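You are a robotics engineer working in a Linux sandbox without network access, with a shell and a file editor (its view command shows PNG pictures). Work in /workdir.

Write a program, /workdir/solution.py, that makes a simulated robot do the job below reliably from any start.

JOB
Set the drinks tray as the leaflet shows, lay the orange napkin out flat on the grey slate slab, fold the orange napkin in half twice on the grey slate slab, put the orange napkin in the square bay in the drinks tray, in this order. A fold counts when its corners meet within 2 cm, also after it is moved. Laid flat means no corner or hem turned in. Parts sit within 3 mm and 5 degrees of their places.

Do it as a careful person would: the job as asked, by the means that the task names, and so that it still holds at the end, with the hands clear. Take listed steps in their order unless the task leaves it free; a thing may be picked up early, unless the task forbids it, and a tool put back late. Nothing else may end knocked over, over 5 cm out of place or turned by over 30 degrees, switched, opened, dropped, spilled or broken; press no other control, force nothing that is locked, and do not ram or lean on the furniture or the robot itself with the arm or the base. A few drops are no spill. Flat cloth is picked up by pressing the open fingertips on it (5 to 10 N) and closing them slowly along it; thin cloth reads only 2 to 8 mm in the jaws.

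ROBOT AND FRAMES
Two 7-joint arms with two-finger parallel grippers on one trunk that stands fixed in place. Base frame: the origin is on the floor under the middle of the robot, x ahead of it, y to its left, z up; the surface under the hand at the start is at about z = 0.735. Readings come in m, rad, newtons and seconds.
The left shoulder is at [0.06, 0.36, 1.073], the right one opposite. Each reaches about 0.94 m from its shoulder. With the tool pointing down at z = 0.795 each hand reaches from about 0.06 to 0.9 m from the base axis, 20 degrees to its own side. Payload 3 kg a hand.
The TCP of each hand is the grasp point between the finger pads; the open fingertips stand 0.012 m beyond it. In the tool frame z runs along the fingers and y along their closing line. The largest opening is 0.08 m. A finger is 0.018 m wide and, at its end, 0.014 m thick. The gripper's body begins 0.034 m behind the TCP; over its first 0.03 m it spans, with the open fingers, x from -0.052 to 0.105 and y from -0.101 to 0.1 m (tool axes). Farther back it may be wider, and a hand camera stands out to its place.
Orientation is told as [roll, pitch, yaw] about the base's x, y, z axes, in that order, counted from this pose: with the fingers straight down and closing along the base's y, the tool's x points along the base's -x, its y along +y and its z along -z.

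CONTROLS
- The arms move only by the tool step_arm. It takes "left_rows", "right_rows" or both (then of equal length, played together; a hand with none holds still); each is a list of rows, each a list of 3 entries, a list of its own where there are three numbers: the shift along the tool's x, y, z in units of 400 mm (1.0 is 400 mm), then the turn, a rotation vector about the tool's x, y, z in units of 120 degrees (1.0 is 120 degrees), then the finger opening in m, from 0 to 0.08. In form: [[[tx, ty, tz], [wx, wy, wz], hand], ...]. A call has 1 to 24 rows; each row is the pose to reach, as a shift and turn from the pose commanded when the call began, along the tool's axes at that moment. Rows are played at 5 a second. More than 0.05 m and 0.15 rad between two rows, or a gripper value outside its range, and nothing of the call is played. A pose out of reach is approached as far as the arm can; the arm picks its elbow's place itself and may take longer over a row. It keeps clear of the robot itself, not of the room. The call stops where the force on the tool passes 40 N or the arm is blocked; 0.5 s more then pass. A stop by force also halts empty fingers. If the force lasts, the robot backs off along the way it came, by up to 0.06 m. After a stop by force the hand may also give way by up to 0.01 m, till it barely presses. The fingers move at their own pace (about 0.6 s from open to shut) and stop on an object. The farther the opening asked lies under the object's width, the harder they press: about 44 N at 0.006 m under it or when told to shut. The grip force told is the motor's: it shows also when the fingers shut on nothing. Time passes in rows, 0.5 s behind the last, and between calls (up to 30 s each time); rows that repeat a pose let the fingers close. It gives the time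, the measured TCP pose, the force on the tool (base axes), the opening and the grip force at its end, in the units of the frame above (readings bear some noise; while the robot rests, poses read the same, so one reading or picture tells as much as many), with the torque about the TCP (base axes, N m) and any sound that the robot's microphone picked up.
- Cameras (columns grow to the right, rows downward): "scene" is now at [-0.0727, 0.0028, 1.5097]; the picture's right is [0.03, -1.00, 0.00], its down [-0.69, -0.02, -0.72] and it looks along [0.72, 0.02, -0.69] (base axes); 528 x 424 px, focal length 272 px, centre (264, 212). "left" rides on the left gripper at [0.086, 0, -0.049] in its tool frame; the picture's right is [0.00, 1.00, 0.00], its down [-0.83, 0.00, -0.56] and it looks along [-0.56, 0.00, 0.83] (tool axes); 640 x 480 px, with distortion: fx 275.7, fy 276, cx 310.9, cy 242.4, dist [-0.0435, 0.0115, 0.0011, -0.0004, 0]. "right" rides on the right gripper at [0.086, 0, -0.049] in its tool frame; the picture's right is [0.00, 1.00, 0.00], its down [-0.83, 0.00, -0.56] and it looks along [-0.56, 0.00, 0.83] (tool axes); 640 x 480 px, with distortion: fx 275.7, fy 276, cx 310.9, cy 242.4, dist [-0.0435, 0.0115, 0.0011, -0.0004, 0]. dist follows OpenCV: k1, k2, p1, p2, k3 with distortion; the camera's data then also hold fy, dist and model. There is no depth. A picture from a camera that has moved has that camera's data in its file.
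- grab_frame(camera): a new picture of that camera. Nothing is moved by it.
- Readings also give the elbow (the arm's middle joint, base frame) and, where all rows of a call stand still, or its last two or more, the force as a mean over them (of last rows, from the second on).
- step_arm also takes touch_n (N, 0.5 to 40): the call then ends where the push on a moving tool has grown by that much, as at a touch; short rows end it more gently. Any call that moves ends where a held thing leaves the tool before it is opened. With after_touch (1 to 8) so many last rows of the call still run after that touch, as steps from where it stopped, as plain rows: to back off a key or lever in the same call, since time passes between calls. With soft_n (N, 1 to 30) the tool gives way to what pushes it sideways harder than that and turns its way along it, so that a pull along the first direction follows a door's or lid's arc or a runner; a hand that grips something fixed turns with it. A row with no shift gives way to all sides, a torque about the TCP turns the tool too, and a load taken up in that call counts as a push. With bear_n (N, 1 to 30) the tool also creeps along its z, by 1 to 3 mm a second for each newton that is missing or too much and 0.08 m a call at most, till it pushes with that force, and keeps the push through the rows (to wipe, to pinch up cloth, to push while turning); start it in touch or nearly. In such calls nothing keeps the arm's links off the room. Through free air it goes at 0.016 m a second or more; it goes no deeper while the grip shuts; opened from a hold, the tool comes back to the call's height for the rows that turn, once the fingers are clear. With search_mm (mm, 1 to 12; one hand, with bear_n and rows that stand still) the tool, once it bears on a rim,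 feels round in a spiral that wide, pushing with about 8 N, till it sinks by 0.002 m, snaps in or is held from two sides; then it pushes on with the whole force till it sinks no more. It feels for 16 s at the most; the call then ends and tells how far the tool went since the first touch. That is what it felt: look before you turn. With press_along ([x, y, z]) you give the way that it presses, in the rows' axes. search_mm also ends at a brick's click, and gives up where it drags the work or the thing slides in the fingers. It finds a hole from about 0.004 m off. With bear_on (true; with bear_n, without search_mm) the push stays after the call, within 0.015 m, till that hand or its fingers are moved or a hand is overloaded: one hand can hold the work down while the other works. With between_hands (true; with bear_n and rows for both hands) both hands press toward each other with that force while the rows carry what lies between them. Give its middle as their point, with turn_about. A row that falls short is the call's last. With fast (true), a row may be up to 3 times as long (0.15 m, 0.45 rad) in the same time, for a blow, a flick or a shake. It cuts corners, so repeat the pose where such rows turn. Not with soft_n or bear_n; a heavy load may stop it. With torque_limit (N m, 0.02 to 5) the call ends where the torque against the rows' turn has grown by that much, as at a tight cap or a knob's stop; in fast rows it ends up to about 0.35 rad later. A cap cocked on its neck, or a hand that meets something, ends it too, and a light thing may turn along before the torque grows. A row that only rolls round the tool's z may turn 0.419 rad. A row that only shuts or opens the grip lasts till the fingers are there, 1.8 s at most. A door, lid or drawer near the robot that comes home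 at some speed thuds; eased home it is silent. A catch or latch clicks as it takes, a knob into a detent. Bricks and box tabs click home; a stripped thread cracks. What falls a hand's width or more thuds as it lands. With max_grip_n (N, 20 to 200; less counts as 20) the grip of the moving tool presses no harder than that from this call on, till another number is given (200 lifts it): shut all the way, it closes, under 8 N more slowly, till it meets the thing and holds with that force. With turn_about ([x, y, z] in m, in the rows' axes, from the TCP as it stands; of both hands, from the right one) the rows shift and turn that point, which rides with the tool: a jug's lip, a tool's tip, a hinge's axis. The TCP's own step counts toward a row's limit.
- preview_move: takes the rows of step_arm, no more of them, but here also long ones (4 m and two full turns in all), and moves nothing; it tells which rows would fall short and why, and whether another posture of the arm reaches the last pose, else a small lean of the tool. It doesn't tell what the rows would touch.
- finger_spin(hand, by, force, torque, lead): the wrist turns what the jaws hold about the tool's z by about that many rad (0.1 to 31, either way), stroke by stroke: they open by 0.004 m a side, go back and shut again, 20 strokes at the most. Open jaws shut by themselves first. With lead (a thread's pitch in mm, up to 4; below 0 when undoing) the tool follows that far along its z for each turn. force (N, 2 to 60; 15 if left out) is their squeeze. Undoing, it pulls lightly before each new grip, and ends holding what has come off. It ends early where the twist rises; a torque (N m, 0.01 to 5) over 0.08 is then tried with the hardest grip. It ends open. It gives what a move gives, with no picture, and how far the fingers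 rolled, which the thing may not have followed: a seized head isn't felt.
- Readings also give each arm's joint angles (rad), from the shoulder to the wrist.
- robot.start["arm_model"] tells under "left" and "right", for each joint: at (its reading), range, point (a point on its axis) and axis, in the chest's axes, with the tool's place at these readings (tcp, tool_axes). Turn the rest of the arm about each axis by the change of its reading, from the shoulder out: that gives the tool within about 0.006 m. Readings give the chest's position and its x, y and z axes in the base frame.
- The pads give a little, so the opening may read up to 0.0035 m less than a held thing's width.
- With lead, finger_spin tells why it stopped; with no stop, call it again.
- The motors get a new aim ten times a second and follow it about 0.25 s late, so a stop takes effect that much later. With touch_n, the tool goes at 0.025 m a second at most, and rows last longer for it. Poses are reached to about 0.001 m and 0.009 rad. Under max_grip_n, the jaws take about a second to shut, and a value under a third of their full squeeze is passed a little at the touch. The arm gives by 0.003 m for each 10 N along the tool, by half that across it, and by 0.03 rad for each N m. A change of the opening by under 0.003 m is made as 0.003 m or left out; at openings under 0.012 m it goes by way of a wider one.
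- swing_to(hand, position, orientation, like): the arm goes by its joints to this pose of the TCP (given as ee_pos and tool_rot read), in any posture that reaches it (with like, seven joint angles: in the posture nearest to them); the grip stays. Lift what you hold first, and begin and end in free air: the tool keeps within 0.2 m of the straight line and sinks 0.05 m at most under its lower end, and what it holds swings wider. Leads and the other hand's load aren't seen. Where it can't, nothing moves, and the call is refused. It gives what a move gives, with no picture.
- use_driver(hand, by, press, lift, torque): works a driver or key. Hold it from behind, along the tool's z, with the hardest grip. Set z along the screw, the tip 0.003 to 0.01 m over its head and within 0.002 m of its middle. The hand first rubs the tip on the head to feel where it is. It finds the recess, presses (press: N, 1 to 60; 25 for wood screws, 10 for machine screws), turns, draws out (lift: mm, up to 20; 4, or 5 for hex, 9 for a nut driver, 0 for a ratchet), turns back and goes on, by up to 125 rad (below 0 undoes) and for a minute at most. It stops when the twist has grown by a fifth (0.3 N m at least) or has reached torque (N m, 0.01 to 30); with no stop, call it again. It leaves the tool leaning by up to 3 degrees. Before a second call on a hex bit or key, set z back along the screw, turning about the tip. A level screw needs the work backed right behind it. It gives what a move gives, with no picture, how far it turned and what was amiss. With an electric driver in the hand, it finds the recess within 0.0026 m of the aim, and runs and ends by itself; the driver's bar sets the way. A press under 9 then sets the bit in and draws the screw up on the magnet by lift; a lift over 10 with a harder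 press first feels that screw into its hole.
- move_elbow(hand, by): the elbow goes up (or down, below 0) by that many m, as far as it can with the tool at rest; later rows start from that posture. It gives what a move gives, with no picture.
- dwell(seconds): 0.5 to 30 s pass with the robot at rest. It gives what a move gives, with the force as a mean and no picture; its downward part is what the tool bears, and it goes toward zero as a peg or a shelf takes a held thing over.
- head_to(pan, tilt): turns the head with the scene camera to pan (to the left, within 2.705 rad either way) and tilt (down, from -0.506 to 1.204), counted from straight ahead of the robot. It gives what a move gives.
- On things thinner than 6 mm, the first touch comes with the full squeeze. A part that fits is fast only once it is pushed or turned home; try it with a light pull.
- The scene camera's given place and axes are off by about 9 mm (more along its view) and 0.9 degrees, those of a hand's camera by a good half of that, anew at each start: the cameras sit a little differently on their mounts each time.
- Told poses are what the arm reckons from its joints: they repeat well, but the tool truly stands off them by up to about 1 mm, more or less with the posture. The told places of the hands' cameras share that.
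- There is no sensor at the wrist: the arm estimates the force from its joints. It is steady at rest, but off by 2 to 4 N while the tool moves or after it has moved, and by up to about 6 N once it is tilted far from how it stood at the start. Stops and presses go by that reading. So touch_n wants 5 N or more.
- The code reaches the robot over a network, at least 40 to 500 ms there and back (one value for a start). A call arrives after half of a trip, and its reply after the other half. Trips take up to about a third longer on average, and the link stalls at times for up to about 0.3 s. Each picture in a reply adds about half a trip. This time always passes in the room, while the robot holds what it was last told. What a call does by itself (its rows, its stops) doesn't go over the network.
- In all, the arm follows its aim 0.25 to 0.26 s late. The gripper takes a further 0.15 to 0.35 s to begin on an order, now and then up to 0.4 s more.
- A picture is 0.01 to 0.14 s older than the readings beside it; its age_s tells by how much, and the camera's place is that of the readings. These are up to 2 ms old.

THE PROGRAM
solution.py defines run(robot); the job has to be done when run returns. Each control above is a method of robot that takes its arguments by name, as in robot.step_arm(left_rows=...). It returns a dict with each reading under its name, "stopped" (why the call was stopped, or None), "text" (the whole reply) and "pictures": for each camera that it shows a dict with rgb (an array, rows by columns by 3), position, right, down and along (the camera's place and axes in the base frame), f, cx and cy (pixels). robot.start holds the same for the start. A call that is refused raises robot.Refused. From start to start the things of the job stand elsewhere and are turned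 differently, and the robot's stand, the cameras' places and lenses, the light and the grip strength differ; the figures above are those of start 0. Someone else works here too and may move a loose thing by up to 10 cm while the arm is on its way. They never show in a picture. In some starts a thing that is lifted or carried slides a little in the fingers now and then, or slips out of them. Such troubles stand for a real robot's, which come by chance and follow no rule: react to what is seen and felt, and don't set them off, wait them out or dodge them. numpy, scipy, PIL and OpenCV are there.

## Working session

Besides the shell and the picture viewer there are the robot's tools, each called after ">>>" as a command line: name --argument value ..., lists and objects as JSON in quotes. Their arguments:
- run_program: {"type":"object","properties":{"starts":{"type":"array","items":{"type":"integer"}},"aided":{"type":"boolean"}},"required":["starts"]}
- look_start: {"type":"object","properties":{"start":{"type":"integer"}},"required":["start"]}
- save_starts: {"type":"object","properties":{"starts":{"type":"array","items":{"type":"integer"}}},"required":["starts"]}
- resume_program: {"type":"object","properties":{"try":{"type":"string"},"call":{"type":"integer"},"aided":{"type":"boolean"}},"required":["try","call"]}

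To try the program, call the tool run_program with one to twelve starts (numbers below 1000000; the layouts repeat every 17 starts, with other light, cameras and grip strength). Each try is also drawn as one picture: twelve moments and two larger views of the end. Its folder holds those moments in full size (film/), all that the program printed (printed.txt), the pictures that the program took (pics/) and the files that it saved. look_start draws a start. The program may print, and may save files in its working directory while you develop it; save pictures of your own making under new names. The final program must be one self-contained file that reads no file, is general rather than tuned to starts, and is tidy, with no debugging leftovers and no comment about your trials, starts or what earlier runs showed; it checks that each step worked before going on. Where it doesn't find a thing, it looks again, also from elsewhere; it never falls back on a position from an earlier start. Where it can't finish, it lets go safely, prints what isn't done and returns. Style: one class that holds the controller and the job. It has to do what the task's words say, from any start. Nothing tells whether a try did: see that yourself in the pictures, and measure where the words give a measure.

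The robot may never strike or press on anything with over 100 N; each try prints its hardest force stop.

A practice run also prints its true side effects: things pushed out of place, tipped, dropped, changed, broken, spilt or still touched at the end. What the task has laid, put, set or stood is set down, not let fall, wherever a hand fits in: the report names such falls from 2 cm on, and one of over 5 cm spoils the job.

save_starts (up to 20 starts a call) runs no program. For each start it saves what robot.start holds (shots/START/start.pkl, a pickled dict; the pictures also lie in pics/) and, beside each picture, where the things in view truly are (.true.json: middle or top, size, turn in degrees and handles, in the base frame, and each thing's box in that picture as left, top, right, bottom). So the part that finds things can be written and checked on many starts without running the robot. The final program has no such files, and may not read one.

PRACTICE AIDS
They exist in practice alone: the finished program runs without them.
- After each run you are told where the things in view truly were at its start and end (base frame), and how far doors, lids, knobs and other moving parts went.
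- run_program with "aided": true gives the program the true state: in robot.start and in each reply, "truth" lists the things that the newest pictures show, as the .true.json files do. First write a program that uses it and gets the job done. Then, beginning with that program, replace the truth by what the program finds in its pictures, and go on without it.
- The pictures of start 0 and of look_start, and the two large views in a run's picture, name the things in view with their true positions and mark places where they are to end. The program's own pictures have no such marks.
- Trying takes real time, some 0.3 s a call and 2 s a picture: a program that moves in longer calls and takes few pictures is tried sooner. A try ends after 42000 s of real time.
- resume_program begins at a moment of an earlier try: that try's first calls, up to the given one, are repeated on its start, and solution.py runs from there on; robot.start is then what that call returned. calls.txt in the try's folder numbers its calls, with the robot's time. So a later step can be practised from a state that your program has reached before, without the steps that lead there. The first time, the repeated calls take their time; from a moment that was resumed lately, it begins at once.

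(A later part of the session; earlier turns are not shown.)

```bash
cd /workdir; cat dev/p0_head.py dev/p1_motion.py dev/p2_camera.py
```

```text
"""Set the drinks tray, then spread the napkin on the slab, fold it twice and put it in the tray's bay."""

import contextlib
import itertools
from types import SimpleNamespace

import cv2
import numpy as np
from scipy import ndimage
from scipy.optimize import least_squares
from scipy.spatial.transform import Rotation

STEPS = ("set the drinks tray", "lay the napkin out flat", "fold the napkin twice", "put the napkin in the bay")
HANDS = ("left", "right")
SIDE = {"left": 1.0, "right": -1.0}
OTHER = {"left": "right", "right": "left"}
UP = np.array([0.0, 0.0, 1.0])
FINGERS_DOWN = np.diag([-1.0, 1.0, -1.0])
TABLE = 0.735
# After so many seconds no step with the napkin is begun anew.
PATIENCE = 4200

# Sections of a finger: z, half width, inner and outer face counted from the pad.
FINGER = ((0.012, 0.009, 0.0, 0.014), (-0.008, 0.009, 0.0, 0.016), (-0.009, 0.009, 0.005, 0.016),
          (-0.022, 0.011, 0.011, 0.026), (-0.04, 0.011, 0.009, 0.027))
# The hand as boxes (low and high corner) and drums (radius, from z, to z) in the tool frame.
HAND_BOXES = np.array([[(-19, -104, -122), (19, 104, -34)], [(-26, -65, -110), (26, 65, -58)], [(-32, 0, -157), (32, 90, -115)],
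                       [(-53, -17, -82), (-26, 17, -43)], [(72, -24, -88), (116, 24, -44)], [(26, -10, -100), (80, 10, -68)]]) / 1000
HAND_CORNERS = np.array([corner for box in HAND_BOXES for corner in itertools.product(*box.T)])
HAND_DRUMS = ((0.033, -0.11, -0.08), (0.044, -0.29, -0.107))
WRIST_BACK, WRIST_ASIDE, ARM_LENGTH = 0.207, 0.088, 0.719
REST_POSTURE = (-0.6, -0.5, 0.05, 2.7, 0.0, 1.0, -0.8)
# With the elbow out, a hand at the table's edge can point down and ahead: the postures for both.
EDGE_POSTURES = {"left": ((-1.4, 0.7, 1.3, 2.4, -1.0, 1.1, -0.8), (-1.8, 1.1, 1.3, 2.6, -2.3, 0.8, 0.0)),
                 "right": ((-0.1, 0.8, 1.0, 1.8, -0.9, 0.9, -0.3), (0.0, 0.9, 0.95, 1.95, -1.9, 0.7, 0.6))}
EYE, GAZE = np.array([0.086, 0.0, -0.049]), np.array([-0.56, 0.0, 0.83])

# The tray in its own frame: u runs from the bay to the glasses, v to the left of that.
TRAY_HALF = np.array([0.195, 0.102])
TRAY_TOP, TRAY_FLOOR = TABLE + 0.022, TABLE + 0.009
TRAY_HANDLES = np.array([(u, v) for u in (-0.207, 0.207) for v in np.linspace(-0.036, 0.036, 9)])
BAY_MIDDLE, BAY_HALF = np.array([-0.095, 0.0]), np.array([0.092, 0.094])
SEATS = {"decanter": [(0.036, 0.046)], "pot": [(0.036, -0.05)],
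         "glass": [(u, v) for u in (0.106, 0.162) for v in (0.064, 0.0, -0.064)]}
SEAT_RADIUS = {"decanter": 0.0288, "pot": 0.0288, "glass": 0.0176}
LEAFLET_WIDTH = 0.42

# The parts are round: (radius, height) from the foot up.
PROFILES = {kind: np.array(profile) / 1000 for kind, profile in {
    "decanter": [(26.5, 0), (28, 2.7), (28, 75), (12.9, 100), (12.2, 121), (14.3, 122.6), (14.9, 128)],
    "stopper": [(6.1, 0), (7.5, 3.2), (7.8, 15), (10, 15.2), (14.8, 18.2), (14.7, 30.7), (8.7, 37.3)],
    "pot": [(24.7, 0), (27.9, 3.2), (27.9, 46.6), (27.1, 48.2)],
    "lid": [(20.5, 0), (22.5, 5.8), (27.6, 6.1), (28.2, 10.6), (7.7, 15.6), (9, 27.5), (5.7, 31.2)],
    "glass": [(16.8, 0), (18.8, 54.2)],
    "ring": [(19, 0), (19, 16)]}.items()}
# Shapes whose outlines show within those of the parts.
INSIDES = {kind: np.array(profile) / 1000 for kind, profile in {
    "decanter": [(24.2, 6.5), (25.3, 73.5), (18.7, 84)],
    "pot": [(23.3, 48.2), (23.3, 48.4)],
    "lid": [(7.7, 15.6), (9, 27.5), (5.7, 31.2)],
    "glass": [(15.5, 11.4), (17, 53.8)]}.items()}
# What to look for round each part's axis: colour, height, inner and outer radius, weight.
MARKS = {
    "pot": [("yellow", 0.047, 0.0235, 0.028, 0.7), ("dark", 0.047, 0, 0.02, 0.5), ("dark", 0.047, 0.024, 0.028, -0.5), ("yellow", 0.047, 0.034, 0.04, -0.5)],
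    "lid": [("yellow", 0.01, 0.012, 0.026, 0.8), ("green", 0.027, 0, 0.006, 0.4), ("green", 0.027, 0.012, 0.017, -0.8), ("yellow", 0.01, 0.033, 0.04, -0.8)],
    "glass": [("green", 0.008, 0, 0.014, 0.6), ("green", 0.045, 0, 0.016, 0.6), ("green", 0.025, 0.025, 0.032, -1.0)],
    "decanter": [("wine", 0.012, 0, 0.023, 0.6), ("wine", 0.07, 0, 0.023, 0.6), ("wine", 0.04, 0.038, 0.05, -1.2)],
    "stopper": [("amber", 0.026, 0, 0.013, 1.2), ("amber", 0.026, 0.019, 0.027, -1.2)],
    "ring": [("walnut", 0.012, 0.008, 0.018, 1.2), ("walnut", 0.012, 0.024, 0.032, -1.5)]}
# What shows of each part however it lies: a colour, and the height and radius of a ball full of it.
BLOBS = {"pot": ("yellow", 0.022, 0.022), "lid": ("yellow", 0.008, 0.018), "glass": ("green", 0.027, 0.015),
         "decanter": ("wine", 0.043, 0.024), "stopper": ("amber", 0.024, 0.011)}
# The ways a fallen part may point: tilt from upright and step between headings, in degrees.
TUMBLES = ((0, 360), (22, 40), (45, 24), (68, 15), (90, 6), (112, 20), (137, 24), (179, 360))
# Freedoms of a fit are rows of a shift of the part's foot and a change of its axis.
SLIDING, FLOATING = np.eye(6)[:2], np.eye(6)[:3]
COUNTS = {"pot": 1, "lid": 1, "glass": 6, "decanter": 1, "stopper": 1, "ring": 1}
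# How high over its foot the fingertips take each part, and how wide it is there.
GRIPS = {"decanter": (0.098, 0.027), "stopper": (0.0185, 0.029), "pot": (0.033, 0.056), "lid": (0.0175, 0.017), "glass": (0.035, 0.037)}
# The part that each closure sits in, and how deep.
CLOSES = {"stopper": ("decanter", 0.015), "lid": ("pot", 0.006)}
# Where each hand looks from in a survey: x, y counted from the tray, z, yaw, pitch.
TOURS = {"left": ((0.66, 0.16, 0.98, 0.0, 0.15), (0.68, -0.01, 0.95, 0.0, 0.15), (0.74, 0.16, 0.98, -1.57, 0.1),
                  (0.73, 0.06, 0.94, -3.14, 0.45), (0.6, 0.1, 0.94, -3.14, 0.45)),
         "right": ((0.66, -0.02, 0.98, 0.0, 0.15), (0.64, -0.28, 0.98, 0.0, 0.15), (0.74, -0.18, 0.98, 1.57, 0.1),
                   (0.73, -0.04, 0.94, 3.14, 0.45), (0.59, -0.27, 0.95, 3.14, 0.45), (0.79, -0.3, 0.96, 3.14, 0.5))}
# Close looks at the empty tray, which pin down how each camera sits on its hand.
CLOSE_LOOKS = {"left": ((0.72, 0.08, 0.835, -1.4, 0.0), (0.75, 0.04, 0.835, -0.3, -0.15)),
               "right": ((0.74, -0.06, 0.835, 1.4, 0.0), (0.75, -0.02, 0.835, 0.3, -0.15))}
PITCHES, YAWS = np.radians(np.arange(-140, 141, 2.5)), np.radians(np.arange(-180, 180, 7.5))

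NAPKIN = 0.26
# The slab's depth, and that of the strip of table top in front of it.
SLAB_DEPTH, TABLE_MARGIN = 0.36, 0.0295
# The height of the TCP with the fingertips on flat cloth, and the leans tried for that.
ON_CLOTH, LEANS = TABLE + 0.0135, sorted(np.arange(-0.6, 0.61, 0.03), key=abs)
# The yaws at which the hands work side by side, with their cameras on the outside.
ABREAST = {"left": -np.pi / 2, "right": np.pi / 2}
# The outward directions of the right, far, left and near hem.
HEMS = np.array([(0.0, -1.0), (1.0, 0.0), (0.0, 1.0), (-1.0, 0.0)])
RIGHT, FAR, LEFT, NEAR = range(4)
# How far a hem is slid out over the table's edge, try by try, and the tilt at which a finger gets under it there.
OVERHANGS, SCOOP_TILT = (0.02, 0.027, 0.02), 0.65
# How far from a corner the fingers take the hem.
INSET = 0.014
# What the jaws read at least on cloth, on a single hem that is doubled over, and on hems that stand crosswise.
THINNEST, DOUBLED, CROSSWISE = 0.0004, 0.00205, 0.007
# For each fold: the hem's length and, for each hand, how far it strokes out to its corner, how far it
# leans away from the other, and how far off it puts the hem down to allow for the way that settles.
FIRST_FOLD = dict(width=NAPKIN, strokes={"left": 0.03, "right": 0.03}, apart={"left": 0.0, "right": 0.24},
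                  allowance={"left": (0.002, 0.003), "right": (-0.003, -0.004)})
SECOND_FOLD = dict(width=NAPKIN / 2, strokes={"left": 0.025, "right": 0.0}, apart={"left": 0.12, "right": 0.24},
                   allowance={"left": (-0.001, -0.001), "right": (-0.004, -0.002)})


class Unfinished(Exception):
    """A step of the job could not be done."""


class Mishap(Exception):
    """A move with the napkin went otherwise than planned."""


def attitude(yaw=0.0, pitch=0.0, roll=0.0):
    """Tool axes (as columns) for angles counted from the fingers-down pose."""
    return Rotation.from_euler("xyz", [roll, pitch, yaw]).as_matrix() @ FINGERS_DOWN


def turn_between(a, b):
    return Rotation.from_matrix(a.T @ b).as_rotvec()


def turned(axes, rotvec):
    return axes @ rotation(rotvec)


def swing(a, b):
    """The shortest rotation vector that takes direction a to direction b."""
    normal = np.cross(a, b)
    return unit(normal) * np.arctan2(length(normal), np.sum(a * b, axis=-1))[..., None]


def rotation(rotvec):
    return Rotation.from_rotvec(rotvec).as_matrix()


def length(v):
    return np.linalg.norm(v, axis=-1)


def unit(v):
    v = np.asarray(v, float)
    return v / np.maximum(length(v), 1e-12)[..., None]


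def heading(angle):
    return np.stack([np.cos(angle), np.sin(angle)], axis=-1)


def bearing(v):
    return np.arctan2(v[..., 1], v[..., 0])


def across(v):
    return np.stack([-v[..., 1], v[..., 0]], axis=-1)


def wrap(angle, period=2 * np.pi):
    return (angle + period / 2) % period - period / 2


def ramp(value, low, high):
    return np.clip((value - low) / (high - low), 0.0, 1.0)


def at(xy, z):
    """Points of the plan view lifted to height z."""
    xy = np.asarray(xy, float)[..., :2]
    return np.concatenate([xy, np.broadcast_to(z, xy.shape[:-1])[..., None]], axis=-1)


class DrinksTrayJob:
    def __init__(self, robot):
        self.robot = robot
        self.state = dict(robot.start)
        self.opening = {hand: 0.08 for hand in HANDS}
        chest = np.array(self.state["chest position"])
        self.shoulder = {hand: chest + self.state["arm_model"][hand]["point"][0] for hand in HANDS}
        self.mount = {camera: np.zeros(6) for camera in (*HANDS, "scene")}
        self.white = {camera: np.array([210.0, 203.0, 183.0]) for camera in self.mount}
        self.tray = self.slab = self.lanes = self.stage = None
        self.steps_done = 0
        self.parts = []
        self.held = {hand: None for hand in HANDS}
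        self.pinching = set()
        self.creased_hem = NEAR
        self.leaflet = self.heap = np.zeros((0, 3))

    # ------------------------------------------------------------------ motion

    def pose(self, hand):
        roll, pitch, yaw = self.state[hand + "_tool_rot"]
        return np.array(self.state[hand + "_ee_pos"]), attitude(yaw, pitch, roll)

    def width(self, hand):
        return self.state[hand + "_width"]

    def play(self, paths, **options):
        """Run equally long lists of (position, axes, opening), one a hand; gives the reason of a stop."""
        while any(paths.values()):
            lead = max(self.rows_needed(self.pose(hand), path[0], 0.048, 0.145) for hand, path in paths.items())
            paths = {hand: self.line(self.pose(hand), path[0], lead, path[0][2]) + path[1:] for hand, path in paths.items()}
            rows = {}
            for hand, path in paths.items():
                origin, axes = self.pose(hand)
                self.opening[hand] = path[:24][-1][2]
                rows[hand + "_rows"] = [[((p - origin) @ axes / 0.4).tolist(), (turn_between(axes, r) / np.radians(120)).tolist(), float(w)]
                                        for p, r, w in path[:24]]
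            self.state.update(self.robot.step_arm(**rows, **options))
            if self.state["stopped"]:
                return self.state["stopped"]
            paths = {hand: path[24:] for hand, path in paths.items()}
        return None

    @staticmethod
    def rows_needed(start, end, step, turn=0.13):
        return max(1, int(np.ceil(max(length(end[0] - start[0]) / step, length(turn_between(start[1], end[1])) / turn))))

    @staticmethod
    def line(start, end, count, opening):
        rotvec = turn_between(start[1], end[1])
        return [(start[0] + (end[0] - start[0]) * s, turned(start[1], rotvec * s), opening)
                for s in np.arange(1, count + 1) / count]

    def through(self, hand, poses, opening=None, step=0.04, **options):
        """Move one hand along straight lines through the poses."""
        opening = self.opening[hand] if opening is None else opening
        path, last = [], self.pose(hand)
        for pose in poses:
            path += self.line(last, pose, self.rows_needed(last, pose, step), opening)
            last = pose
        return self.play({hand: path}, **options)

    def move(self, hand, position=None, axes=None, opening=None, step=0.04, **options):
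        position = self.pose(hand)[0] if position is None else np.asarray(position, float)
        axes = self.pose(hand)[1] if axes is None else axes
        return self.through(hand, [(position, axes)], opening, step, **options)

    def together(self, routes, step=0.04, **options):
        """Move both hands in time with each other through as many poses each."""
        paths, last = {hand: [] for hand in routes}, {hand: self.pose(hand) for hand in routes}
        for poses in zip(*routes.values()):
            count = max(self.rows_needed(last[hand], pose, step) for hand, pose in zip(routes, poses))
            for hand, pose in zip(routes, poses):
                paths[hand] += self.line(last[hand], pose, count, self.opening[hand])
                last[hand] = pose
        return self.play(paths, **options)

    def fingers(self, hand, openings, **options):
        return self.play({hand: [(*self.pose(hand), w) for w in openings]}, **options)

    # ----------------------------------------------------------------- cameras

    def look(self, camera):
        return self.view_of(camera, self.robot.grab_frame(camera=camera)["pictures"][camera])

    def view_of(self, camera, picture):
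        rgb = cv2.GaussianBlur(np.asarray(picture["rgb"], np.float32), (0, 0), 0.6)
        view = SimpleNamespace(
            camera=camera, rgb=rgb, origin=np.array(picture["position"], float),
            axes=Rotation.from_matrix(np.column_stack([picture[k] for k in ("right", "down", "along")])).as_matrix(),
            focal=np.array([picture["f"], picture.get("fy", picture["f"])]),
            centre=np.array([picture["cx"], picture["cy"]]), dist=np.array(picture.get("dist", np.zeros(5)), float),
            free=np.ones(rgb.shape[:2], np.uint8))
        if camera in HANDS:
            view.tool, view.gap = self.pose(camera), self.width(camera)
            self.mask_fingers(view)
        return view

    def mask_fingers(self, view):
        """Mark the pixels that the camera's own hand covers."""
        position, axes = view.tool
        view.free[:] = 1
        for side in (-1, 1):
            for low, high in zip(FINGER[:-1], FINGER[1:]):
                corners = np.array([(x * half, side * (view.gap / 2 + y), z) for z, half, inner, outer in (low, high)
                                    for x in (-1, 1) for y in (inner, outer)])
                self.paint(view, view.free, position + corners @ axes.T, 0)
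        palm = np.array([(x, y, -0.037) for x in (-0.02, 0.02) for y in np.linspace(-0.04, 0.04, 5)])
        view.free[max(0, int(self.project(view, position + palm @ axes.T)[:, 1].min())):] = 0
        margin = 4 if self.mount[view.camera].any() else 22
        view.free = cv2.erode(view.free, cv2.getStructuringElement(cv2.MORPH_ELLIPSE, (2 * margin + 1,) * 2))

    def paint(self, view, canvas, points, value):
        cv2.fillConvexPoly(canvas, cv2.convexHull(np.round(self.project(view, points)).astype(np.int32)), value)

    def frame(self, view):
        """The camera's place and axes with the error of its mount taken out."""
        mount = self.mount[view.camera]
        return view.origin + view.axes @ mount[:3], turned(view.axes, mount[3:])

    def project(self, view, points):
        origin, axes = self.frame(view)
        local = (points - origin) @ axes
        depth = np.maximum(local[..., 2], 0.005)
        x, y = local[..., 0] / depth, local[..., 1] / depth
        k1, k2, p1, p2, k3 = view.dist[:5]
        r2 = np.minimum(x * x + y * y, 3.0)
        gain = 1 + r2 * (k1 + r2 * (k2 + r2 * k3)) + np.clip(2 * (p1 * y + p2 * x), -0.02, 0.02)
        return np.stack([x * gain + p2 * r2, y * gain + p1 * r2], axis=-1) * view.focal + view.centre

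    @staticmethod
    def sample(image, pixels):
        flat = np.asarray(pixels, np.float32).reshape(-1, 2)
        padded = np.resize(flat, (-(-max(len(flat), 1) // 512), 512, 2))
        values = cv2.remap(image, padded, None, cv2.INTER_LINEAR, borderMode=cv2.BORDER_REPLICATE)
        return values.reshape(-1, *image.shape[2:])[:len(flat)].reshape(pixels.shape[:-1] + image.shape[2:])

    def in_sight(self, view, pixels, free=None):
        size = np.array(view.rgb.shape[1::-1])
        return np.all((pixels > 2) & (pixels < size - 3), axis=-1) & (self.sample(view.free if free is None else free, pixels) > 0)

    @staticmethod
    def grid(low, high, pitch):
        return np.stack(np.meshgrid(*(np.arange(a, b, pitch) for a, b in zip(low, high)), indexing="ij"), axis=-1)

    def plan_view(self, view, points):
        """The colours at these points of the room, and which of them the view shows."""
        pixels = self.project(view, points)
        return self.sample(view.rgb, pixels), self.in_sight(view, pixels)

    def tones(self, view, rgb=None):
        """Redness, yellowness and lightness, each as a logarithm and counted from the bay's lining."""
        tone = np.log(((view.rgb if rgb is None else rgb) + 14.0) / (self.white[view.camera] + 14.0).astype(np.float32))
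        return tone[..., 0] - tone[..., 1], tone[..., 1] - tone[..., 2], np.maximum(tone[..., 0], tone[..., 1])

    def edge_strength(self, view, pixels, normals, offsets, rising=False):
        """How sharply the colour changes along each normal; where rising is set, only getting brighter counts."""
        probes = pixels[:, None] + offsets[:, None] * normals[:, None]
        profile = sum(self.sample(view.rgb, probes + k * across(normals)[:, None]) for k in (-1, 0, 1)) / 3
        slope = 2 * ndimage.gaussian_filter1d(profile, 1.1, axis=1, order=1, mode="nearest")
        return np.where(np.reshape(rising, (-1, 1)), np.maximum(slope.sum(-1), 0) / 3 ** 0.5, length(slope))

    def find_edges(self, view, pixels, normals, reach, rising=False, free=None):
        """Where the picture's edges cross these normals, and how clear they are (0 to 1)."""
        offsets = np.arange(-reach - 2, reach + 2.01, 0.5)
        strength = self.edge_strength(view, pixels, normals, offsets, rising)[:, 3:-3]
        middle, offsets = strength[:, 1:-1], offsets[4:-4]
        peaks = (middle >= strength[:, :-2]) & (middle > strength[:, 2:])
        best = np.argmax(peaks * middle * np.exp(-0.5 * (offsets / reach) ** 2), axis=1)
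        rows = np.arange(len(best))
        before, peak, after = (strength[rows, best + k] for k in range(3))
        shift = offsets[best] + np.clip(0.25 * (after - before) / np.maximum(2 * peak - before - after, 1e-6), -0.5, 0.5)
        seen = np.all([self.in_sight(view, pixels + k * (reach + 1) * normals, free) for k in (-1, 0, 1)], axis=0)
        return pixels + shift[:, None] * normals, seen * peaks[rows, best] * ramp(peak, 3.0, 17.0)
```

```bash
cd /workdir; cat dev/p7_clothvision.py; sed -n 1,215p dev/p8_cloth.py
```

```text
    # -------------------------------------------------------- seeing the napkin

    def see_slab(self, view):
        """The slab's low and high corner: the grey patch, with the napkin on it, left of the tray."""
        places = self.grid((0.45, self.tray[1]), (1.0, self.tray[1] + 0.7), 0.002)
        colours, seen = self.plan_view(view, at(places, TABLE))
        red, yellow, light = self.tones(view, colours)
        grey = seen & (red > -0.25) & (red + yellow < 0.08) & (light < -0.2)
        grey = places[self.largest(ndimage.binary_opening(grey, np.ones((5, 5))))]
        low, high = np.sort(grey, axis=0)[[40, -40]] if len(grey) > 5000 else np.zeros((2, 2))
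        if np.any(high - low < NAPKIN + 0.02):
            return None
        border = self.grid(low + (-0.012, 0.03), (low[0] + 0.012, high[1] - 0.03), 0.0005)
        slope = ndimage.gaussian_filter(self.plan_view(view, at(border, TABLE))[0], (1.5, 4, 0), order=(1, 0, 0))
        low[0] = np.median(border[length(slope).argmax(axis=0), 0, 0])
        return np.array([low, (min(high[0], low[0] + SLAB_DEPTH), high[1])])

    def find_slab(self):
        """Find the slab, the lanes on it that the tray leaves free, and what to keep clear of beside it."""
        for aside in (0.37, 0.3, 0.44):
            self.slab = self.see_slab(self.view_from_above(np.array([0.69, self.tray[1] + aside])))
            if self.slab is not None:
                break
        else:
            raise Unfinished("the slab is not found")
        tray_end = self.on_tray(TRAY_HALF * np.array([(1, 1), (1, -1), (-1, 1), (-1, -1)]))[:, 1].max()
        self.lanes = np.array([max(tray_end + 0.02, self.slab[0, 1]), self.slab[1, 1]])
        self.stage = np.array([self.slab[:, 0].mean(), self.lanes.mean()])
        beside = self.grid((self.slab[0, 0], self.slab[1, 1] + 0.028), self.slab[1] + (0.05, 0.2), 0.015).reshape(-1, 2)
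        self.heap = np.concatenate([at(beside, TABLE + 0.01), at(beside, TABLE + 0.03), at(beside + (0, 0.07), TABLE + 0.05)])

    @property
    def edge(self):
        """How far ahead the table begins."""
        return self.slab[0, 0] - TABLE_MARGIN

    @staticmethod
    def largest(mask):
        labels, count = ndimage.label(mask)
        return labels == 1 + np.bincount(labels.ravel(), minlength=2)[1:].argmax()

    def in_bay(self, points, margin=0.0):
        return np.all(np.abs(self.in_tray(points) - BAY_MIDDLE) < BAY_HALF - margin, axis=-1)

    def see_napkin(self, view, height=TABLE + 0.002, area=None):
        """The napkin's outline, anticlockwise in steps of 2 mm."""
        low, high = self.slab + [[0.003 - TABLE_MARGIN, -0.14], [0.06, 0.1]] if area is None else area
        places = self.grid(low, high, 0.001)
        colours, seen = self.plan_view(view, at(places, height))
        red, yellow, light = self.tones(view, colours)
        plain = np.all((places > self.slab[0] + 0.005) & (places < self.slab[1] - 0.005), axis=-1)
        plain &= np.any(np.abs(self.in_tray(places)) > TRAY_HALF + [0.03, 0.015], axis=-1)
        shining = plain & (red > 0.08) & (light > -0.1)
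        plain |= self.in_bay(places, 0.005)
        orange = shining | np.where(plain, red > 0.25, ((red > 0.56) | (red > yellow + 0.24)) & (light > -0.55))
        mask = ndimage.binary_fill_holes(self.largest(ndimage.binary_opening(orange & seen, np.ones((3, 3)))))
        if mask.sum() < 3000:
            return None
        contour = max(cv2.findContours(mask.T.astype(np.uint8), cv2.RETR_EXTERNAL, cv2.CHAIN_APPROX_NONE)[0], key=len)[::-1, 0]
        contour = low + 0.001 * ndimage.gaussian_filter1d(contour.astype(float), 1.5, axis=0, mode="wrap")
        run = np.append(0.0, np.cumsum(length(np.diff(contour, axis=0))))
        outline = np.column_stack([np.interp(np.arange(0, run[-1], 0.002), run, values) for values in contour.T])
        napkin = SimpleNamespace(outline=outline, share=1e-6 * mask.sum() / NAPKIN ** 2, centre=places[mask].mean(axis=0),
                                 corners=self.outline_corners(outline), points=self.quadrilateral(outline))
        napkin.sides = np.roll(napkin.points, -1, axis=0) - napkin.points
        napkin.whole = np.array([self.is_whole(outline, self.corner_near(napkin, point)) for point in napkin.points])
        return napkin

    @staticmethod
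    def straight_run(points):
        """Direction and length of the straight stretch with which a piece of outline begins."""
        for count in range(8, len(points)):
            way = unit(points[count] - points[2])
            if np.abs((points[2:count] - points[2]) @ across(way)).max() > 0.0015 + 0.00004 * count:
                break
        return unit(points[min(count - 1, 20)] - points[2]), 0.002 * (count - 1)

    def corner_at(self, outline, index):
        """A point of the outline with the two edges that leave it."""
        around = np.roll(outline, -index, axis=0)
        ways, runs = zip(self.straight_run(around), self.straight_run(np.roll(around[::-1], 1, axis=0)))
        return SimpleNamespace(index=index, point=around[0], ways=np.array(ways), runs=np.array(runs))

    def outline_corners(self, outline):
        """The outline's sharp points."""
        turn = wrap(bearing(np.roll(outline, -10, axis=0) - outline) - bearing(outline - np.roll(outline, 10, axis=0)))
        corners = []
        for index in np.flatnonzero((turn == ndimage.maximum_filter1d(turn, 15, mode="wrap")) & (turn > 0.7)):
            piece = outline.take(index + np.arange(-10, 11), axis=0, mode="wrap")
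            corners.append(self.corner_at(outline, index + np.argmax(piece[5:-5] @ across(piece[0] - piece[-1])) - 5))
        return corners

    def corner_near(self, napkin, point, reach=0.015):
        return min((c for c in napkin.corners if length(c.point - point) < reach), key=lambda c: length(c.point - point), default=None)

    @staticmethod
    def quadrilateral(outline):
        """The four points of an outline that enclose the most, anticlockwise from the near right one."""
        diagonals = heading(np.radians(cv2.minAreaRect(outline.astype(np.float32))[2] + np.arange(45, 360, 90)))
        points = outline[np.argmax(outline @ diagonals.T, axis=0)]
        for k in list(range(4)) * 2:
            points[k] = outline[np.argmax(outline @ across(points[k - 1] - points[k - 3]))]
        return np.roll(points, -points.sum(axis=1).argmin(), axis=0)

    @staticmethod
    def is_whole(outline, corner):
        """Whether two straight hems run right up to this point and meet there squarely."""
        if corner is None:
            return False
        around = np.roll(outline, -corner.index, axis=0)
        starts, ways = around[[9, -9]], unit(around[[24, -24]] - around[[9, -9]])
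        return abs(ways[0] @ ways[1]) < 0.26 and np.abs(np.sum((corner.point - starts) * across(ways), axis=1)).max() < 0.008

    @staticmethod
    def stagger(napkin, k):
        """How far apart the outermost tips of the layers lie at a corner of the folded napkin."""
        near = napkin.outline[length(napkin.outline - napkin.points[k]) < 0.05]
        ways = unit([napkin.sides[k - 1] - napkin.sides[k - 3], napkin.sides[k - 2] - napkin.sides[k]])
        return length(np.subtract(*near[np.argmax(near @ (ways + 0.35 * ways[::-1]).T, axis=0)]))

    def hanging_share(self):
        """How much of the napkin's face the head sees hanging between the hands."""
        view, (x, right, top), left = self.look("scene"), self.pose("right")[0], self.pose("left")[0][1]
        places = np.insert(self.grid((right - 0.05, top - 0.3), (left + 0.05, top), 0.004), 0, x, axis=-1)
        return self.largest(self.tones(view, self.plan_view(view, places)[0])[0] > 0.56).sum() * (0.004 / NAPKIN) ** 2

    @staticmethod
    def depth_in(napkin, point):
        return cv2.pointPolygonTest(napkin.outline.astype(np.float32), point.tolist(), True)
    # ------------------------------------------------------ handling the napkin

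    def reaching(self, hand, position, yaw):
        """The pose at this place that leans away from the shoulder no more than the reach calls for."""
        about = np.cross(unit(at(position - self.shoulder[hand], 0.0)), UP)
        axes = rotation(np.arange(0, 1.1, 0.01)[:, None] * about) @ attitude(yaw)
        return position, axes[np.argmax(np.minimum(self.spare_reach(hand, position, axes), 0.008))]

    def on_cloth(self, spot):
        return at(spot, ON_CLOTH + (TRAY_FLOOR - TABLE) * self.in_bay(spot))

    def footing(self, hand, spot, yaws, opening=0.044, height=0.0):
        """Tool axes that set both fingertips on this spot with room round the hand, or None."""
        yaws = [yaw for yaw in yaws if abs(wrap(yaw - self.easy_yaw(hand, at(spot, TABLE)))) < 2.7]
        if not yaws or (not height and spot[0] < self.edge + 0.005):
            return None
        axes = Rotation.from_euler("yz", list(itertools.product(LEANS, yaws))).as_matrix() @ FINGERS_DOWN
        positions = np.tile(self.on_cloth(spot) + height * UP, (len(axes), 1))
        fits = np.minimum(self.spare_reach(hand, positions + 0.02 * UP, axes), self.clearance(hand, positions, axes, opening, self.obstacles())) > 0.007
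        return axes[fits.argmax()] if fits.any() else None

    def either_way(self, hand, spot, yaw):
        easy = self.easy_yaw(hand, at(spot, TABLE))
        return sorted((yaw, yaw + np.pi), key=lambda angle: abs(wrap(angle - easy)))

    def check_arrival(self, hand, position):
        if length(self.pose(hand)[0] - position) > 0.012:
            raise Mishap(f"the {hand} hand did not get to its place")

    @staticmethod
    def check_room(hand, axes):
        if axes is None:
            raise Mishap(f"the {hand} hand has no room at the napkin")

    def hover(self, hand, spot, axes, opening=0.044, height=0.08):
        self.check_room(hand, axes)
        self.travel(hand, at(spot, TABLE + height), axes, opening)
        self.check_arrival(hand, at(spot, TABLE + height))

    def touch_down(self, hand, spot, axes):
        self.move(hand, self.on_cloth(spot) + 0.016 * UP, axes, step=0.012)
        self.move(hand, self.on_cloth(spot) - 0.0135 * UP, axes, step=0.005, touch_n=6)
        self.check_arrival(hand, self.on_cloth(spot))

    def pinch(self, hand, spot, axes):
        """Press the open fingertips on the cloth and close them slowly along it."""
        self.check_room(hand, axes)
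        self.touch_down(hand, spot, axes)
        for _ in range(3):
            openings = [min(self.width(hand), 0.08), *np.arange(min(self.width(hand), 0.08), 0.004, -0.005), 0.0, 0.0]
            if not self.fingers(hand, openings, bear_n=7, press_along=(-UP @ axes).tolist(), max_grip_n=20):
                break
        self.fingers(hand, [0.0])
        self.pinching.add(hand)
        self.check_pinches()

    def check_pinches(self):
        for hand in self.pinching:
            if self.width(hand) < THINNEST:
                raise Mishap(f"the napkin is not in the {hand} hand")

    def carry(self, routes, step=0.02):
        """Take the napkin through stops of (spot, height over the table, yaw), as many for each hand, easing in and out."""
        stops = {hand: np.array([(*self.pose(hand)[0], self.yaw_of(hand))] + [(*spot, TABLE + height, yaw) for spot, height, yaw in route])
                 for hand, route in routes.items()}
        run = np.append(0.0, np.cumsum(np.max([length(np.diff(stop, axis=0) * (1, 1, 1, 0.2)) for stop in stops.values()], axis=0)))
        count = np.arange(1, int(run[-1] / step) + 5)
        speeds = np.minimum(np.minimum(count, count[::-1]), 4)
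        rows = {hand: np.column_stack([np.interp(run[-1] * np.cumsum(speeds) / speeds.sum(), run, values) for values in stop.T])
                for hand, stop in stops.items()}
        self.together({hand: [self.reaching(hand, row[:3], row[3]) for row in rows[hand]] for hand in rows})
        self.check_pinches()
        for hand, stop in stops.items():
            self.check_arrival(hand, stop[-1, :3])

    def lay(self, ends, way, drop, run_up, step=0.02):
        """Bring the hanging napkin in on a gentle slope, so that its lower end trails, and lay it down up to the given stops."""
        routes = {hand: [(spot - (drop + run_up) * way, drop + 0.03, yaw), (spot - (drop - 0.025) * way, drop - 0.025, yaw), (spot, height, yaw)]
                  for hand, (spot, height, yaw) in ends.items()}
        self.carry({hand: route[:1] for hand, route in routes.items()})
        self.carry({hand: route[1:] for hand, route in routes.items()}, step)

    def yaw_of(self, hand):
        return self.lean_and_twist(hand, *self.pose(hand))[1]

    def release(self, hands):
        self.play({hand: [(self.pose(hand)[0] + lift * UP, self.pose(hand)[1], 0.04) for lift in (0, 0, 0, 0, 0.01, 0.025, 0.04, 0.06)]
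                   for hand in hands})
        self.pinching -= set(hands)

    def put_down(self):
        """Lower whatever the hands still have of the napkin over the slab, and let go of it."""
        self.pinching = {hand for hand in self.pinching if self.width(hand) >= THINNEST}
        if "left" in self.pinching and self.pose("left")[0][2] > TABLE + 0.16:
            self.pinching.discard("right")
        for hand in [hand for hand in HANDS if hand not in self.pinching]:
            self.release([hand])
            if hand == "right" or self.pinching:
                self.park(hand)
        if self.pinching:
            spots = {hand: np.maximum(self.pose(hand)[0][:2], (self.edge + 0.06, -np.inf)) for hand in self.pinching}
            height = max(TABLE + 0.04, *(self.pose(hand)[0][2] for hand in spots))
            if len(spots) == 1 and height > TABLE + 0.06 and all(spot[1] > self.slab[0, 1] - 0.05 or spot[0] < self.edge + 0.11 for spot in spots.values()):
                spots = {hand: self.stage if hand == "left" else self.right_place() for hand in spots}
            stops = {hand: (at(self.pose(hand)[0], height), at(spot, height), at(spot, TABLE + 0.035)) for hand, spot in spots.items()}
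            self.together({hand: [self.reaching(hand, stop, self.yaw_of(hand)) for stop in stops[hand]] for hand in stops}, step=0.02)
            self.release(spots)

    def drag(self, start, end, yaw, turn=0.0, opening=0.07):
        """Press the left fingertips on the napkin, and slide and turn it."""
        easy = self.easy_yaw("left", at(start, TABLE))
        yaw = easy - turn / 2 + wrap(yaw - easy + turn / 2, np.pi)
        shares = np.linspace(0, 1, 2 + int(abs(turn) / 0.8))
        spots = start + shares[:, None] * (end - start)
        for first in self.either_way("left", start, yaw) if abs(turn) < 0.8 else [yaw]:
            route = [self.footing("left", spot, [first + share * turn], opening) for spot, share in zip(spots, shares)]
            if all(axes is not None for axes in route):
                break
        else:
            raise Mishap("the left hand has no room to slide the napkin")
        self.hover("left", start, route[0], opening)
        self.touch_down("left", start, route[0])
        self.through("left", list(zip(at(spots, self.pose("left")[0][2]), route)), step=0.008, bear_n=4, press_along=(-UP @ route[0]).tolist())
        self.move("left", self.pose("left")[0] + 0.05 * UP, step=0.015)

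    def view_from_above(self, spot):
        self.make_room_for("left")
        axes = attitude(0.0, 0.39)
        self.travel("left", *self.within_reach("left", at(spot, TABLE + 0.33) - axes @ EYE, axes), 0.08)
        return self.look("left")

    def survey_napkin(self):
        for shift in ((-0.03, 0.0), (-0.06, -0.12), (-0.06, 0.1)):
            napkin = self.see_napkin(self.view_from_above(self.stage + shift))
            if napkin:
                return napkin
        raise Mishap("the napkin is not on the slab")

    def find_napkin(self):
        """The napkin on the slab, brought back there if it lies in the bay or before the tray."""
        with contextlib.suppress(Mishap):
            return self.survey_napkin()
        front = np.array([self.edge + 0.08, self.tray[1]])
        for middle in (self.on_tray(BAY_MIDDLE), front + (0, 0.1), front - (0, 0.12)):
            hand = "left" if middle[1] > -0.05 else "right"
            napkin = self.see_round(hand, middle)
            grips = [(spot, self.footing(hand, spot, YAWS[::6], 0.06))
                     for spot in (napkin.centre, *(napkin.centre + napkin.points) / 2)] if napkin else []
            for spot, axes in [grip for grip in grips if grip[1] is not None][:1]:
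                self.hover(hand, spot, axes, 0.06)
                self.pinch(hand, spot, axes)
                self.carry({hand: [(stop, 0.38, self.yaw_of(hand)) for stop in (spot, (front[0], spot[1]), self.right_place())]})
                self.put_down()
                return self.survey_napkin()
        raise Unfinished("the napkin is nowhere within reach")

    def look_down(self, hand, middle):
        self.make_room_for(hand)
        axes = attitude(0.0, 0.2)
        self.travel(hand, *self.within_reach(hand, at(middle - (0.06, 0.0), TABLE + 0.26) - axes @ EYE, axes), 0.08)
        return self.look(hand)

    def see_round(self, hand, middle):
        """What there is of the napkin round a place in the bay or beside the slab."""
        area = np.maximum(middle - 0.15, (self.edge + 0.004, -np.inf)), middle + 0.15
        return self.see_napkin(self.look_down(hand, middle), self.on_cloth(middle)[2] - 0.008, area)

    def corner_below(self, hand, point, reach):
        """The napkin's corner at this point, as the hand hovering over it sees it now."""
        napkin = self.see_napkin(self.look(hand))
        if not napkin or length(napkin.outline - point).min() > reach:
            raise Mishap("the napkin no longer lies where it was seen")
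        return self.corner_near(napkin, point, reach) or self.corner_at(napkin.outline, length(napkin.outline - point).argmin())

    # ----------------------------------------------------- spreading the napkin

    def right_place(self):
        """Where the right hand holds the napkin's near right corner."""
        return np.array([self.slab[0, 0] + 0.08, self.stage[1] - 0.125])

    def corner_grip(self, hand, point, side, inset=0.0):
        """Where and how to take a corner so that a hem, at best that towards the other hand, stands uncreased between the pads."""
        top = -SIDE[hand] * across(side)
        for (along, inward), turn in itertools.product(((top, side), (side, top)), (0.0, 0.3, -0.3)):
            spot = point + INSET * along + inset * inward
            axes = self.footing(hand, spot, [bearing(along) + turn])
            if axes is not None:
                break
        return spot, axes

    def pinch_corner(self, hand, point, side, reach=0.03):
        for inset in (0.003, 0.006, 0.012):
            self.hover(hand, *self.corner_grip(hand, point, side))
            point = self.corner_below(hand, point, reach).point
            with contextlib.suppress(Mishap):
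                return self.pinch(hand, *self.corner_grip(hand, point, side, inset))
            self.release([hand])
            self.check_pinches()
        raise Mishap(f"the {hand} hand does not get hold of the napkin's corner")

    def hem_grips(self, napkin, inset):
        """Grips some way along the edges that leave the corners, the best first."""
        grips = []
        for corner, k in itertools.product(napkin.corners, (0, 1)):
            run = np.clip(corner.runs[k] - 0.025, 0.025, 0.065)
            index = corner.index + (1 - 2 * k) * int(run / 0.002)
            before, point, after = napkin.outline.take([index - 6, index, index + 6], axis=0, mode="wrap")
            spot = point + inset * across(unit(after - before))
            axes = self.footing("left", spot, self.either_way("left", spot, bearing(after - before)))
            merit = (min(corner.runs[k], 0.13) + min(corner.runs[1 - k], 0.05)) * (1 + self.is_whole(napkin.outline, corner))
            if axes is not None:
                grips.append((merit, spot, axes))
        return [grip[1:] for grip in sorted(grips, key=lambda grip: -grip[0])]

    def outermost(self, napkin, measure):
```

```bash
cd /workdir; sed -n 216,432p dev/p8_cloth.py
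```

```text
        """The corner that lies farthest out by this measure, be it a blunt one."""
        if not napkin:
            raise Mishap("the napkin is not where it was laid")
        reach = measure(napkin.outline)
        reach[[corner.index % len(reach) for corner in napkin.corners]] += 0.025
        return self.corner_at(napkin.outline, reach.argmax())

    def trail(self):
        """Let the napkin hang from the left hand and lay it down so that its lowest corner lies before the right hand."""
        goal = bend = self.right_place() - (0.035, 0.03)
        for _ in range(4):
            end = bend + (0.05, 0.27)
            self.make_room_for("left")
            self.carry({"left": [((self.pose("left")[0][:2] + self.stage) / 2, 0.3, self.yaw_of("left")), (bend + (0.02, 0.1), 0.39, 0.0),
                                 (bend - (0, 0.25), 0.37, 0.0)]}, 0.035)
            self.carry({"left": [(bend, 0.24, 0.0), (end, 0.05, -0.4)]})
            self.travel("right", at(goal - (0, 0.03), TABLE + 0.19), attitude(ABREAST["right"]), 0.08)
            tip = self.outermost(self.see_napkin(self.look("right")), lambda points: length(points - end))
            if length(tip.point - end) < 0.22:
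                self.release(["left"])
                self.make_room_for("left")
                self.pinch_corner("left", tip.point, tip.ways[1])
            elif tip.point[0] < self.edge + 0.012 or self.corner_grip("right", tip.point, tip.ways[0])[1] is None:
                bend = goal + np.clip(bend - tip.point, -0.03, (0.03, 0.0))
            else:
                return tip
        raise Mishap("no corner of the napkin came within the right hand's reach")

    def hang(self, spot, angle, most, yaws):
        """Lift the napkin with both hands, the right one over the spot, and part them till it is taut."""
        spots = {hand: self.pose(hand)[0][:2] for hand in HANDS}
        span = min(length(spots["left"] - spots["right"]), most)
        ends = {"left": spot + span * heading(angle), "right": spot}
        self.carry({hand: [(spots[hand], 0.14, self.yaw_of(hand)), (ends[hand], 0.29, yaws[hand])] for hand in HANDS})
        self.move("left", at(spot + (most + 0.002) * heading(angle), TABLE + 0.29), step=0.004, touch_n=6)
        self.check_pinches()
        return length(self.pose("left")[0] - self.pose("right")[0]) - 0.004

    def leave_to_right_hand(self):
        """Let go with the left hand and look with it at the napkin, which the right one still holds."""
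        self.release(["left"])
        axes = attitude(ABREAST["left"], 0.39)
        self.travel("left", at(self.stage + (-0.07, 0.12), TABLE + 0.3) - axes @ EYE, axes, 0.08)
        return self.see_napkin(self.look("left"))

    def first_grip(self, napkin, choice, top_only, folded):
        """Spot, axes and opening for picking the napkin up; a narrow pinch takes only the top layer."""
        inset, opening = (0.024, 0.032) if top_only or folded else (0.017, 0.044)
        grips = self.hem_grips(napkin, inset)[:5] or [(napkin.centre, self.footing("left", napkin.centre, YAWS[::6]))]
        if folded:
            side = unit(napkin.sides[1])
            spot = napkin.points[2] - 0.06 * side + (inset + 0.004) * across(side)
            grips = [(spot, self.footing("left", spot, self.either_way("left", spot, bearing(side))))]
        return *grips[choice % len(grips)], opening

    def take_next_corner(self):
        """Lay the napkin down aslant and take the corner that trails with the left hand; tells whether that is next to the right hand's."""
        place, yaws = self.right_place(), {"left": self.yaw_of("left"), "right": ABREAST["right"]}
        span = self.hang(place + (-0.07, 0.04), 1.0, 0.34, yaws)
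        slant = min(np.clip(np.arccos(min(NAPKIN / (span + 0.035), 1.0)), 0.4, 0.75) + 0.2,
                    np.arcsin(min((self.slab[1, 1] - 0.065 - place[1]) / span, 1.0)))
        self.lay({"left": (place + span * heading(slant), 0.03, yaws["left"]), "right": (place, 0.035, yaws["right"])},
                 heading(slant + 0.15 - np.pi / 2), 0.19, 0.06)
        corner = self.outermost(self.leave_to_right_hand(), lambda points: points @ heading(slant + 1.75) - (length(points - place) < 0.14))
        apart = place - corner.point
        if length(apart) < 0.175:
            self.release(["right"])
            self.make_room_for("left")
        else:
            self.carry({"right": [(corner.point + max(length(apart), 0.2) * unit(apart), 0.03, bearing(-apart))]})
        self.pinch_corner("left", corner.point, corner.ways[1], 0.05)
        return 0.175 <= length(apart) < 0.31

    def open_out(self, spot, axes, opening):
        """Pick the napkin up here, and go from corner to corner till two neighbouring ones are in the hands."""
        self.hover("left", spot, axes, opening)
        self.pinch("left", spot, axes)
        for _ in range(4):
            if "right" not in self.pinching:
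                tip = self.trail()
                self.pinch_corner("right", tip.point, tip.ways[0])
            if self.take_next_corner():
                return
        raise Mishap("no two neighbouring corners of the napkin came to light")

    def take_near_corners(self, napkin):
        along = unit(napkin.sides[NEAR])
        self.hover("left", napkin.points[3] - 0.1 * along, attitude(ABREAST["left"]), height=0.16)
        self.pinch_corner("right", napkin.points[0], across(along))
        self.pinch_corner("left", napkin.points[3], across(along), 0.04)

    def lay_out(self):
        """Hang the napkin from two corners and lay it down, if it hangs open with those over the table's edge, where they uncurl."""
        self.creased_hem = NEAR
        span = self.hang(self.stage - (0.06, 0.117), np.pi / 2, NAPKIN - 0.022, ABREAST)
        hangs_open = any(self.hanging_share() > 0.56 for _ in range(4))
        shoulder = self.shoulder["right"]
        middle = self.stage[1] - 0.025 * ramp(self.stage[1] - shoulder[1], 0.7, 0.745)
        lanes = {hand: middle + SIDE[hand] * span / 2 for hand in HANDS}
        far = shoulder[0] + np.sqrt(0.925 ** 2 - (lanes["right"] - shoulder[1]) ** 2)
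        near, height, drop = (np.clip(far - 0.3, self.edge - 0.055, self.edge - 0.045), 0.012, 0.255) if hangs_open else (self.edge + 0.06, 0.035, 0.21)
        self.lay({hand: (np.array([near, lanes[hand]]), height, ABREAST[hand]) for hand in HANDS}, HEMS[NEAR], drop, min(far - near - drop, 0.1))
        napkin = self.leave_to_right_hand()
        self.make_room_for("right")
        if hangs_open and (not napkin or napkin.share < 0.42):
            self.carry({"right": [((near, lanes["right"]), 0.38, ABREAST["right"])]})
            raise Mishap("too little of the napkin lies on the table to let go of it")
        if hangs_open and napkin.share < 0.62:
            inward = 0.02 + 0.08 * ramp(napkin.share, 0.62, 0.52)
            self.carry({"right": [((near + ahead, lanes["right"]), 0.035, ABREAST["right"]) for ahead in (0.0, inward)]}, 0.01)
        self.release(["right"])

    def draw_hem(self, napkin, k, goal):
        """Slide the napkin by one hem till that lies square with its middle at the goal."""
        side = unit(napkin.sides[k])
        starts = np.linspace(napkin.points[k] + napkin.sides[k] / 2 + 0.035 * across(side), napkin.centre, 8)
        start = max(starts, key=lambda point: min(0.012, *(self.depth_in(napkin, point + off * side) for off in (-0.04, 0.04))))
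        turn = np.clip(wrap(bearing(across(HEMS[k])) - bearing(side)), -0.5, 0.5)
        self.drag(start, goal - 0.035 * HEMS[k] + start - starts[0], bearing(across(side)), turn)

    def stroke(self, spot, way, stops, opening):
        """Pass the left fingertips over the cloth through stops of (distance from the spot along this way, height), if there is room."""
        axes = self.footing("left", spot + stops[-1][0] * way, self.either_way("left", spot, bearing(way)), opening)
        if axes is None:
            return False
        lowest = TABLE + np.abs(axes[2, [2, 0]]) @ FINGER[0][:2]
        path = np.array([at(spot + ahead * way, lowest + up) for ahead, up in stops])
        if self.clearance("left", path, np.tile(axes, (len(path), 1, 1)), opening, self.obstacles()).min() < 0.004:
            return False
        self.make_room_for("left")
        self.hover("left", path[0], axes, opening, 0.06)
        self.through("left", [(position, axes) for position in path], step=0.008)
        return True

    def wipe_corners(self, napkin):
        """Stroke outwards over the corners that do not show whole, along a hem where room is short, and press them flat."""
        frame = cv2.boxPoints(cv2.minAreaRect(napkin.outline.astype(np.float32))).astype(float)
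        stops = (-0.06, 0.016), (-0.05, 0.005), (0.01, 0.004), *[(0.019, 0.001)] * 5, (0.025, 0.04)
        for point in napkin.points[~napkin.whole]:
            corner = frame[length(frame - point).argmin()]
            outward = bearing(corner - frame.mean(axis=0))
            for turn, inset in ((0.0, 0.03), (0.45, 0.027), (-0.45, 0.027), (0.8, 0.025), (-0.8, 0.025), (0.0, 0.045)):
                if self.stroke(corner - inset * heading(outward), heading(outward + turn), stops, 0.004):
                    break

    def turn_over_edge(self, napkin, quarters):
        """Turn the open napkin and slide it out over the table's edge, which opens tucked corners as it is drawn back."""
        askew = bearing(napkin.sides[0] - napkin.sides[2])
        self.drag(napkin.points.mean(axis=0), np.array([self.edge + 0.075, self.stage[1] + 0.01]), askew, quarters * np.pi / 2 - askew, 0.08)
        self.creased_hem = (self.creased_hem + quarters) % 4

    def lies_flat(self, napkin):
        """Whether the napkin shows its full size on the slab; the far end of the creased hem may keep a dent."""
        on_slab = np.all((napkin.points > self.slab[0]) & (napkin.points < self.slab[1]))
        whole = np.delete(napkin.whole, 1) if self.creased_hem == RIGHT else napkin.whole
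        shortfall = NAPKIN - length(napkin.sides).min() + 0.008 * np.sum(~whole)
        return on_slab and napkin.share > 0.985 and shortfall < 0.012

    def spread_napkin(self, folded):
        """Open the napkin, lay it down and draw it smooth, as often as it takes to see it lie flat.

        The hem by which it was held stays creased and would droop over the table's edge, so that is turned to the right.
        """
        limits = self.lanes - 0.005
        goals = (self.stage[0] - 0.015, np.clip(self.folding_lane(NAPKIN), *(limits + (NAPKIN / 2, -NAPKIN / 2)))) + NAPKIN / 2 * HEMS
        drawn = wiped = combed = smoothed = rotated = laid = opened = failed = girth = 0
        self.creased_hem = NEAR
        while self.state["time_s"] < PATIENCE:
            try:
                napkin = self.find_napkin()
                flat = self.lies_flat(napkin) and (wiped or napkin.whole.all())
                rotated = rotated or self.creased_hem == RIGHT
                if flat and rotated and self.creased_hem in (RIGHT, NEAR):
                    return napkin
                sides = length(napkin.sides)
                near_hem = napkin.whole[[0, 3]].all() and abs(sides[NEAR] - NAPKIN + 0.005) < 0.02
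                # A side that drawing does not lengthen ends in a hem that is curled up.
                if smoothed > 1 and combed < 2 and sides.sum() < girth + 0.004 and napkin.whole.all():
                    napkin.whole[[sides.argmin(), sides.argmin() - 3]] = False
                girth = sides.sum()
                if flat:
                    drawn = wiped = smoothed = 0
                    self.turn_over_edge(napkin, -1 if self.creased_hem == FAR else 1)
                elif napkin.outline[:, 0].min() < self.edge + (0.035 if napkin.share > 0.85 else 0.008) and napkin.share > 0.35 and not drawn:
                    drawn += 1
                    self.draw_hem(napkin, FAR, goals[FAR])
                elif not napkin.whole.all() and napkin.share > 0.88 and not wiped:
                    wiped += 1
                    self.wipe_corners(napkin)
                elif not napkin.whole.all() and napkin.share > 0.9 and combed < 2:
                    drawn, wiped, smoothed, combed = 0, 0, 0, combed + 1
                    self.turn_over_edge(napkin, (0, -1, 1, 0)[napkin.whole.argmin()])
                elif napkin.whole.all() and napkin.share > 0.7 + 0.07 * smoothed and smoothed < 4:
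                    smoothed += 1
                    k = np.sum((goals - napkin.points - napkin.sides / 2) * HEMS, axis=1).argmax()
                    x, y = goals[k] + 0.008 * HEMS[k]
                    self.draw_hem(napkin, k, np.array([x, np.clip(y, *limits)]))
                elif (near_hem and (opened or not folded) or napkin.share > 0.92) and laid < 2:
                    laid += 1
                    if self.corner_grip("right", napkin.points[0] + (0.01, 0), across(unit(napkin.sides[NEAR])))[1] is None:
                        self.draw_hem(napkin, NEAR, goals[NEAR] + 0.02 * HEMS[NEAR])
                        continue
                    drawn = wiped = combed = smoothed = rotated = 0
                    self.take_near_corners(napkin)
                    self.lay_out()
                else:
                    drawn = wiped = combed = smoothed = rotated = laid = 0
                    grip = self.first_grip(napkin, opened * (napkin.share > 0.7) + failed // 2, failed % 2, folded and not opened)
                    opened += 1
                    self.open_out(*grip)
                    self.lay_out()
                failed = 0
            except Mishap as mishap:
                self.note(mishap)
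                failed += 1
                self.put_down()
        raise Unfinished("the napkin does not lie flat")
```

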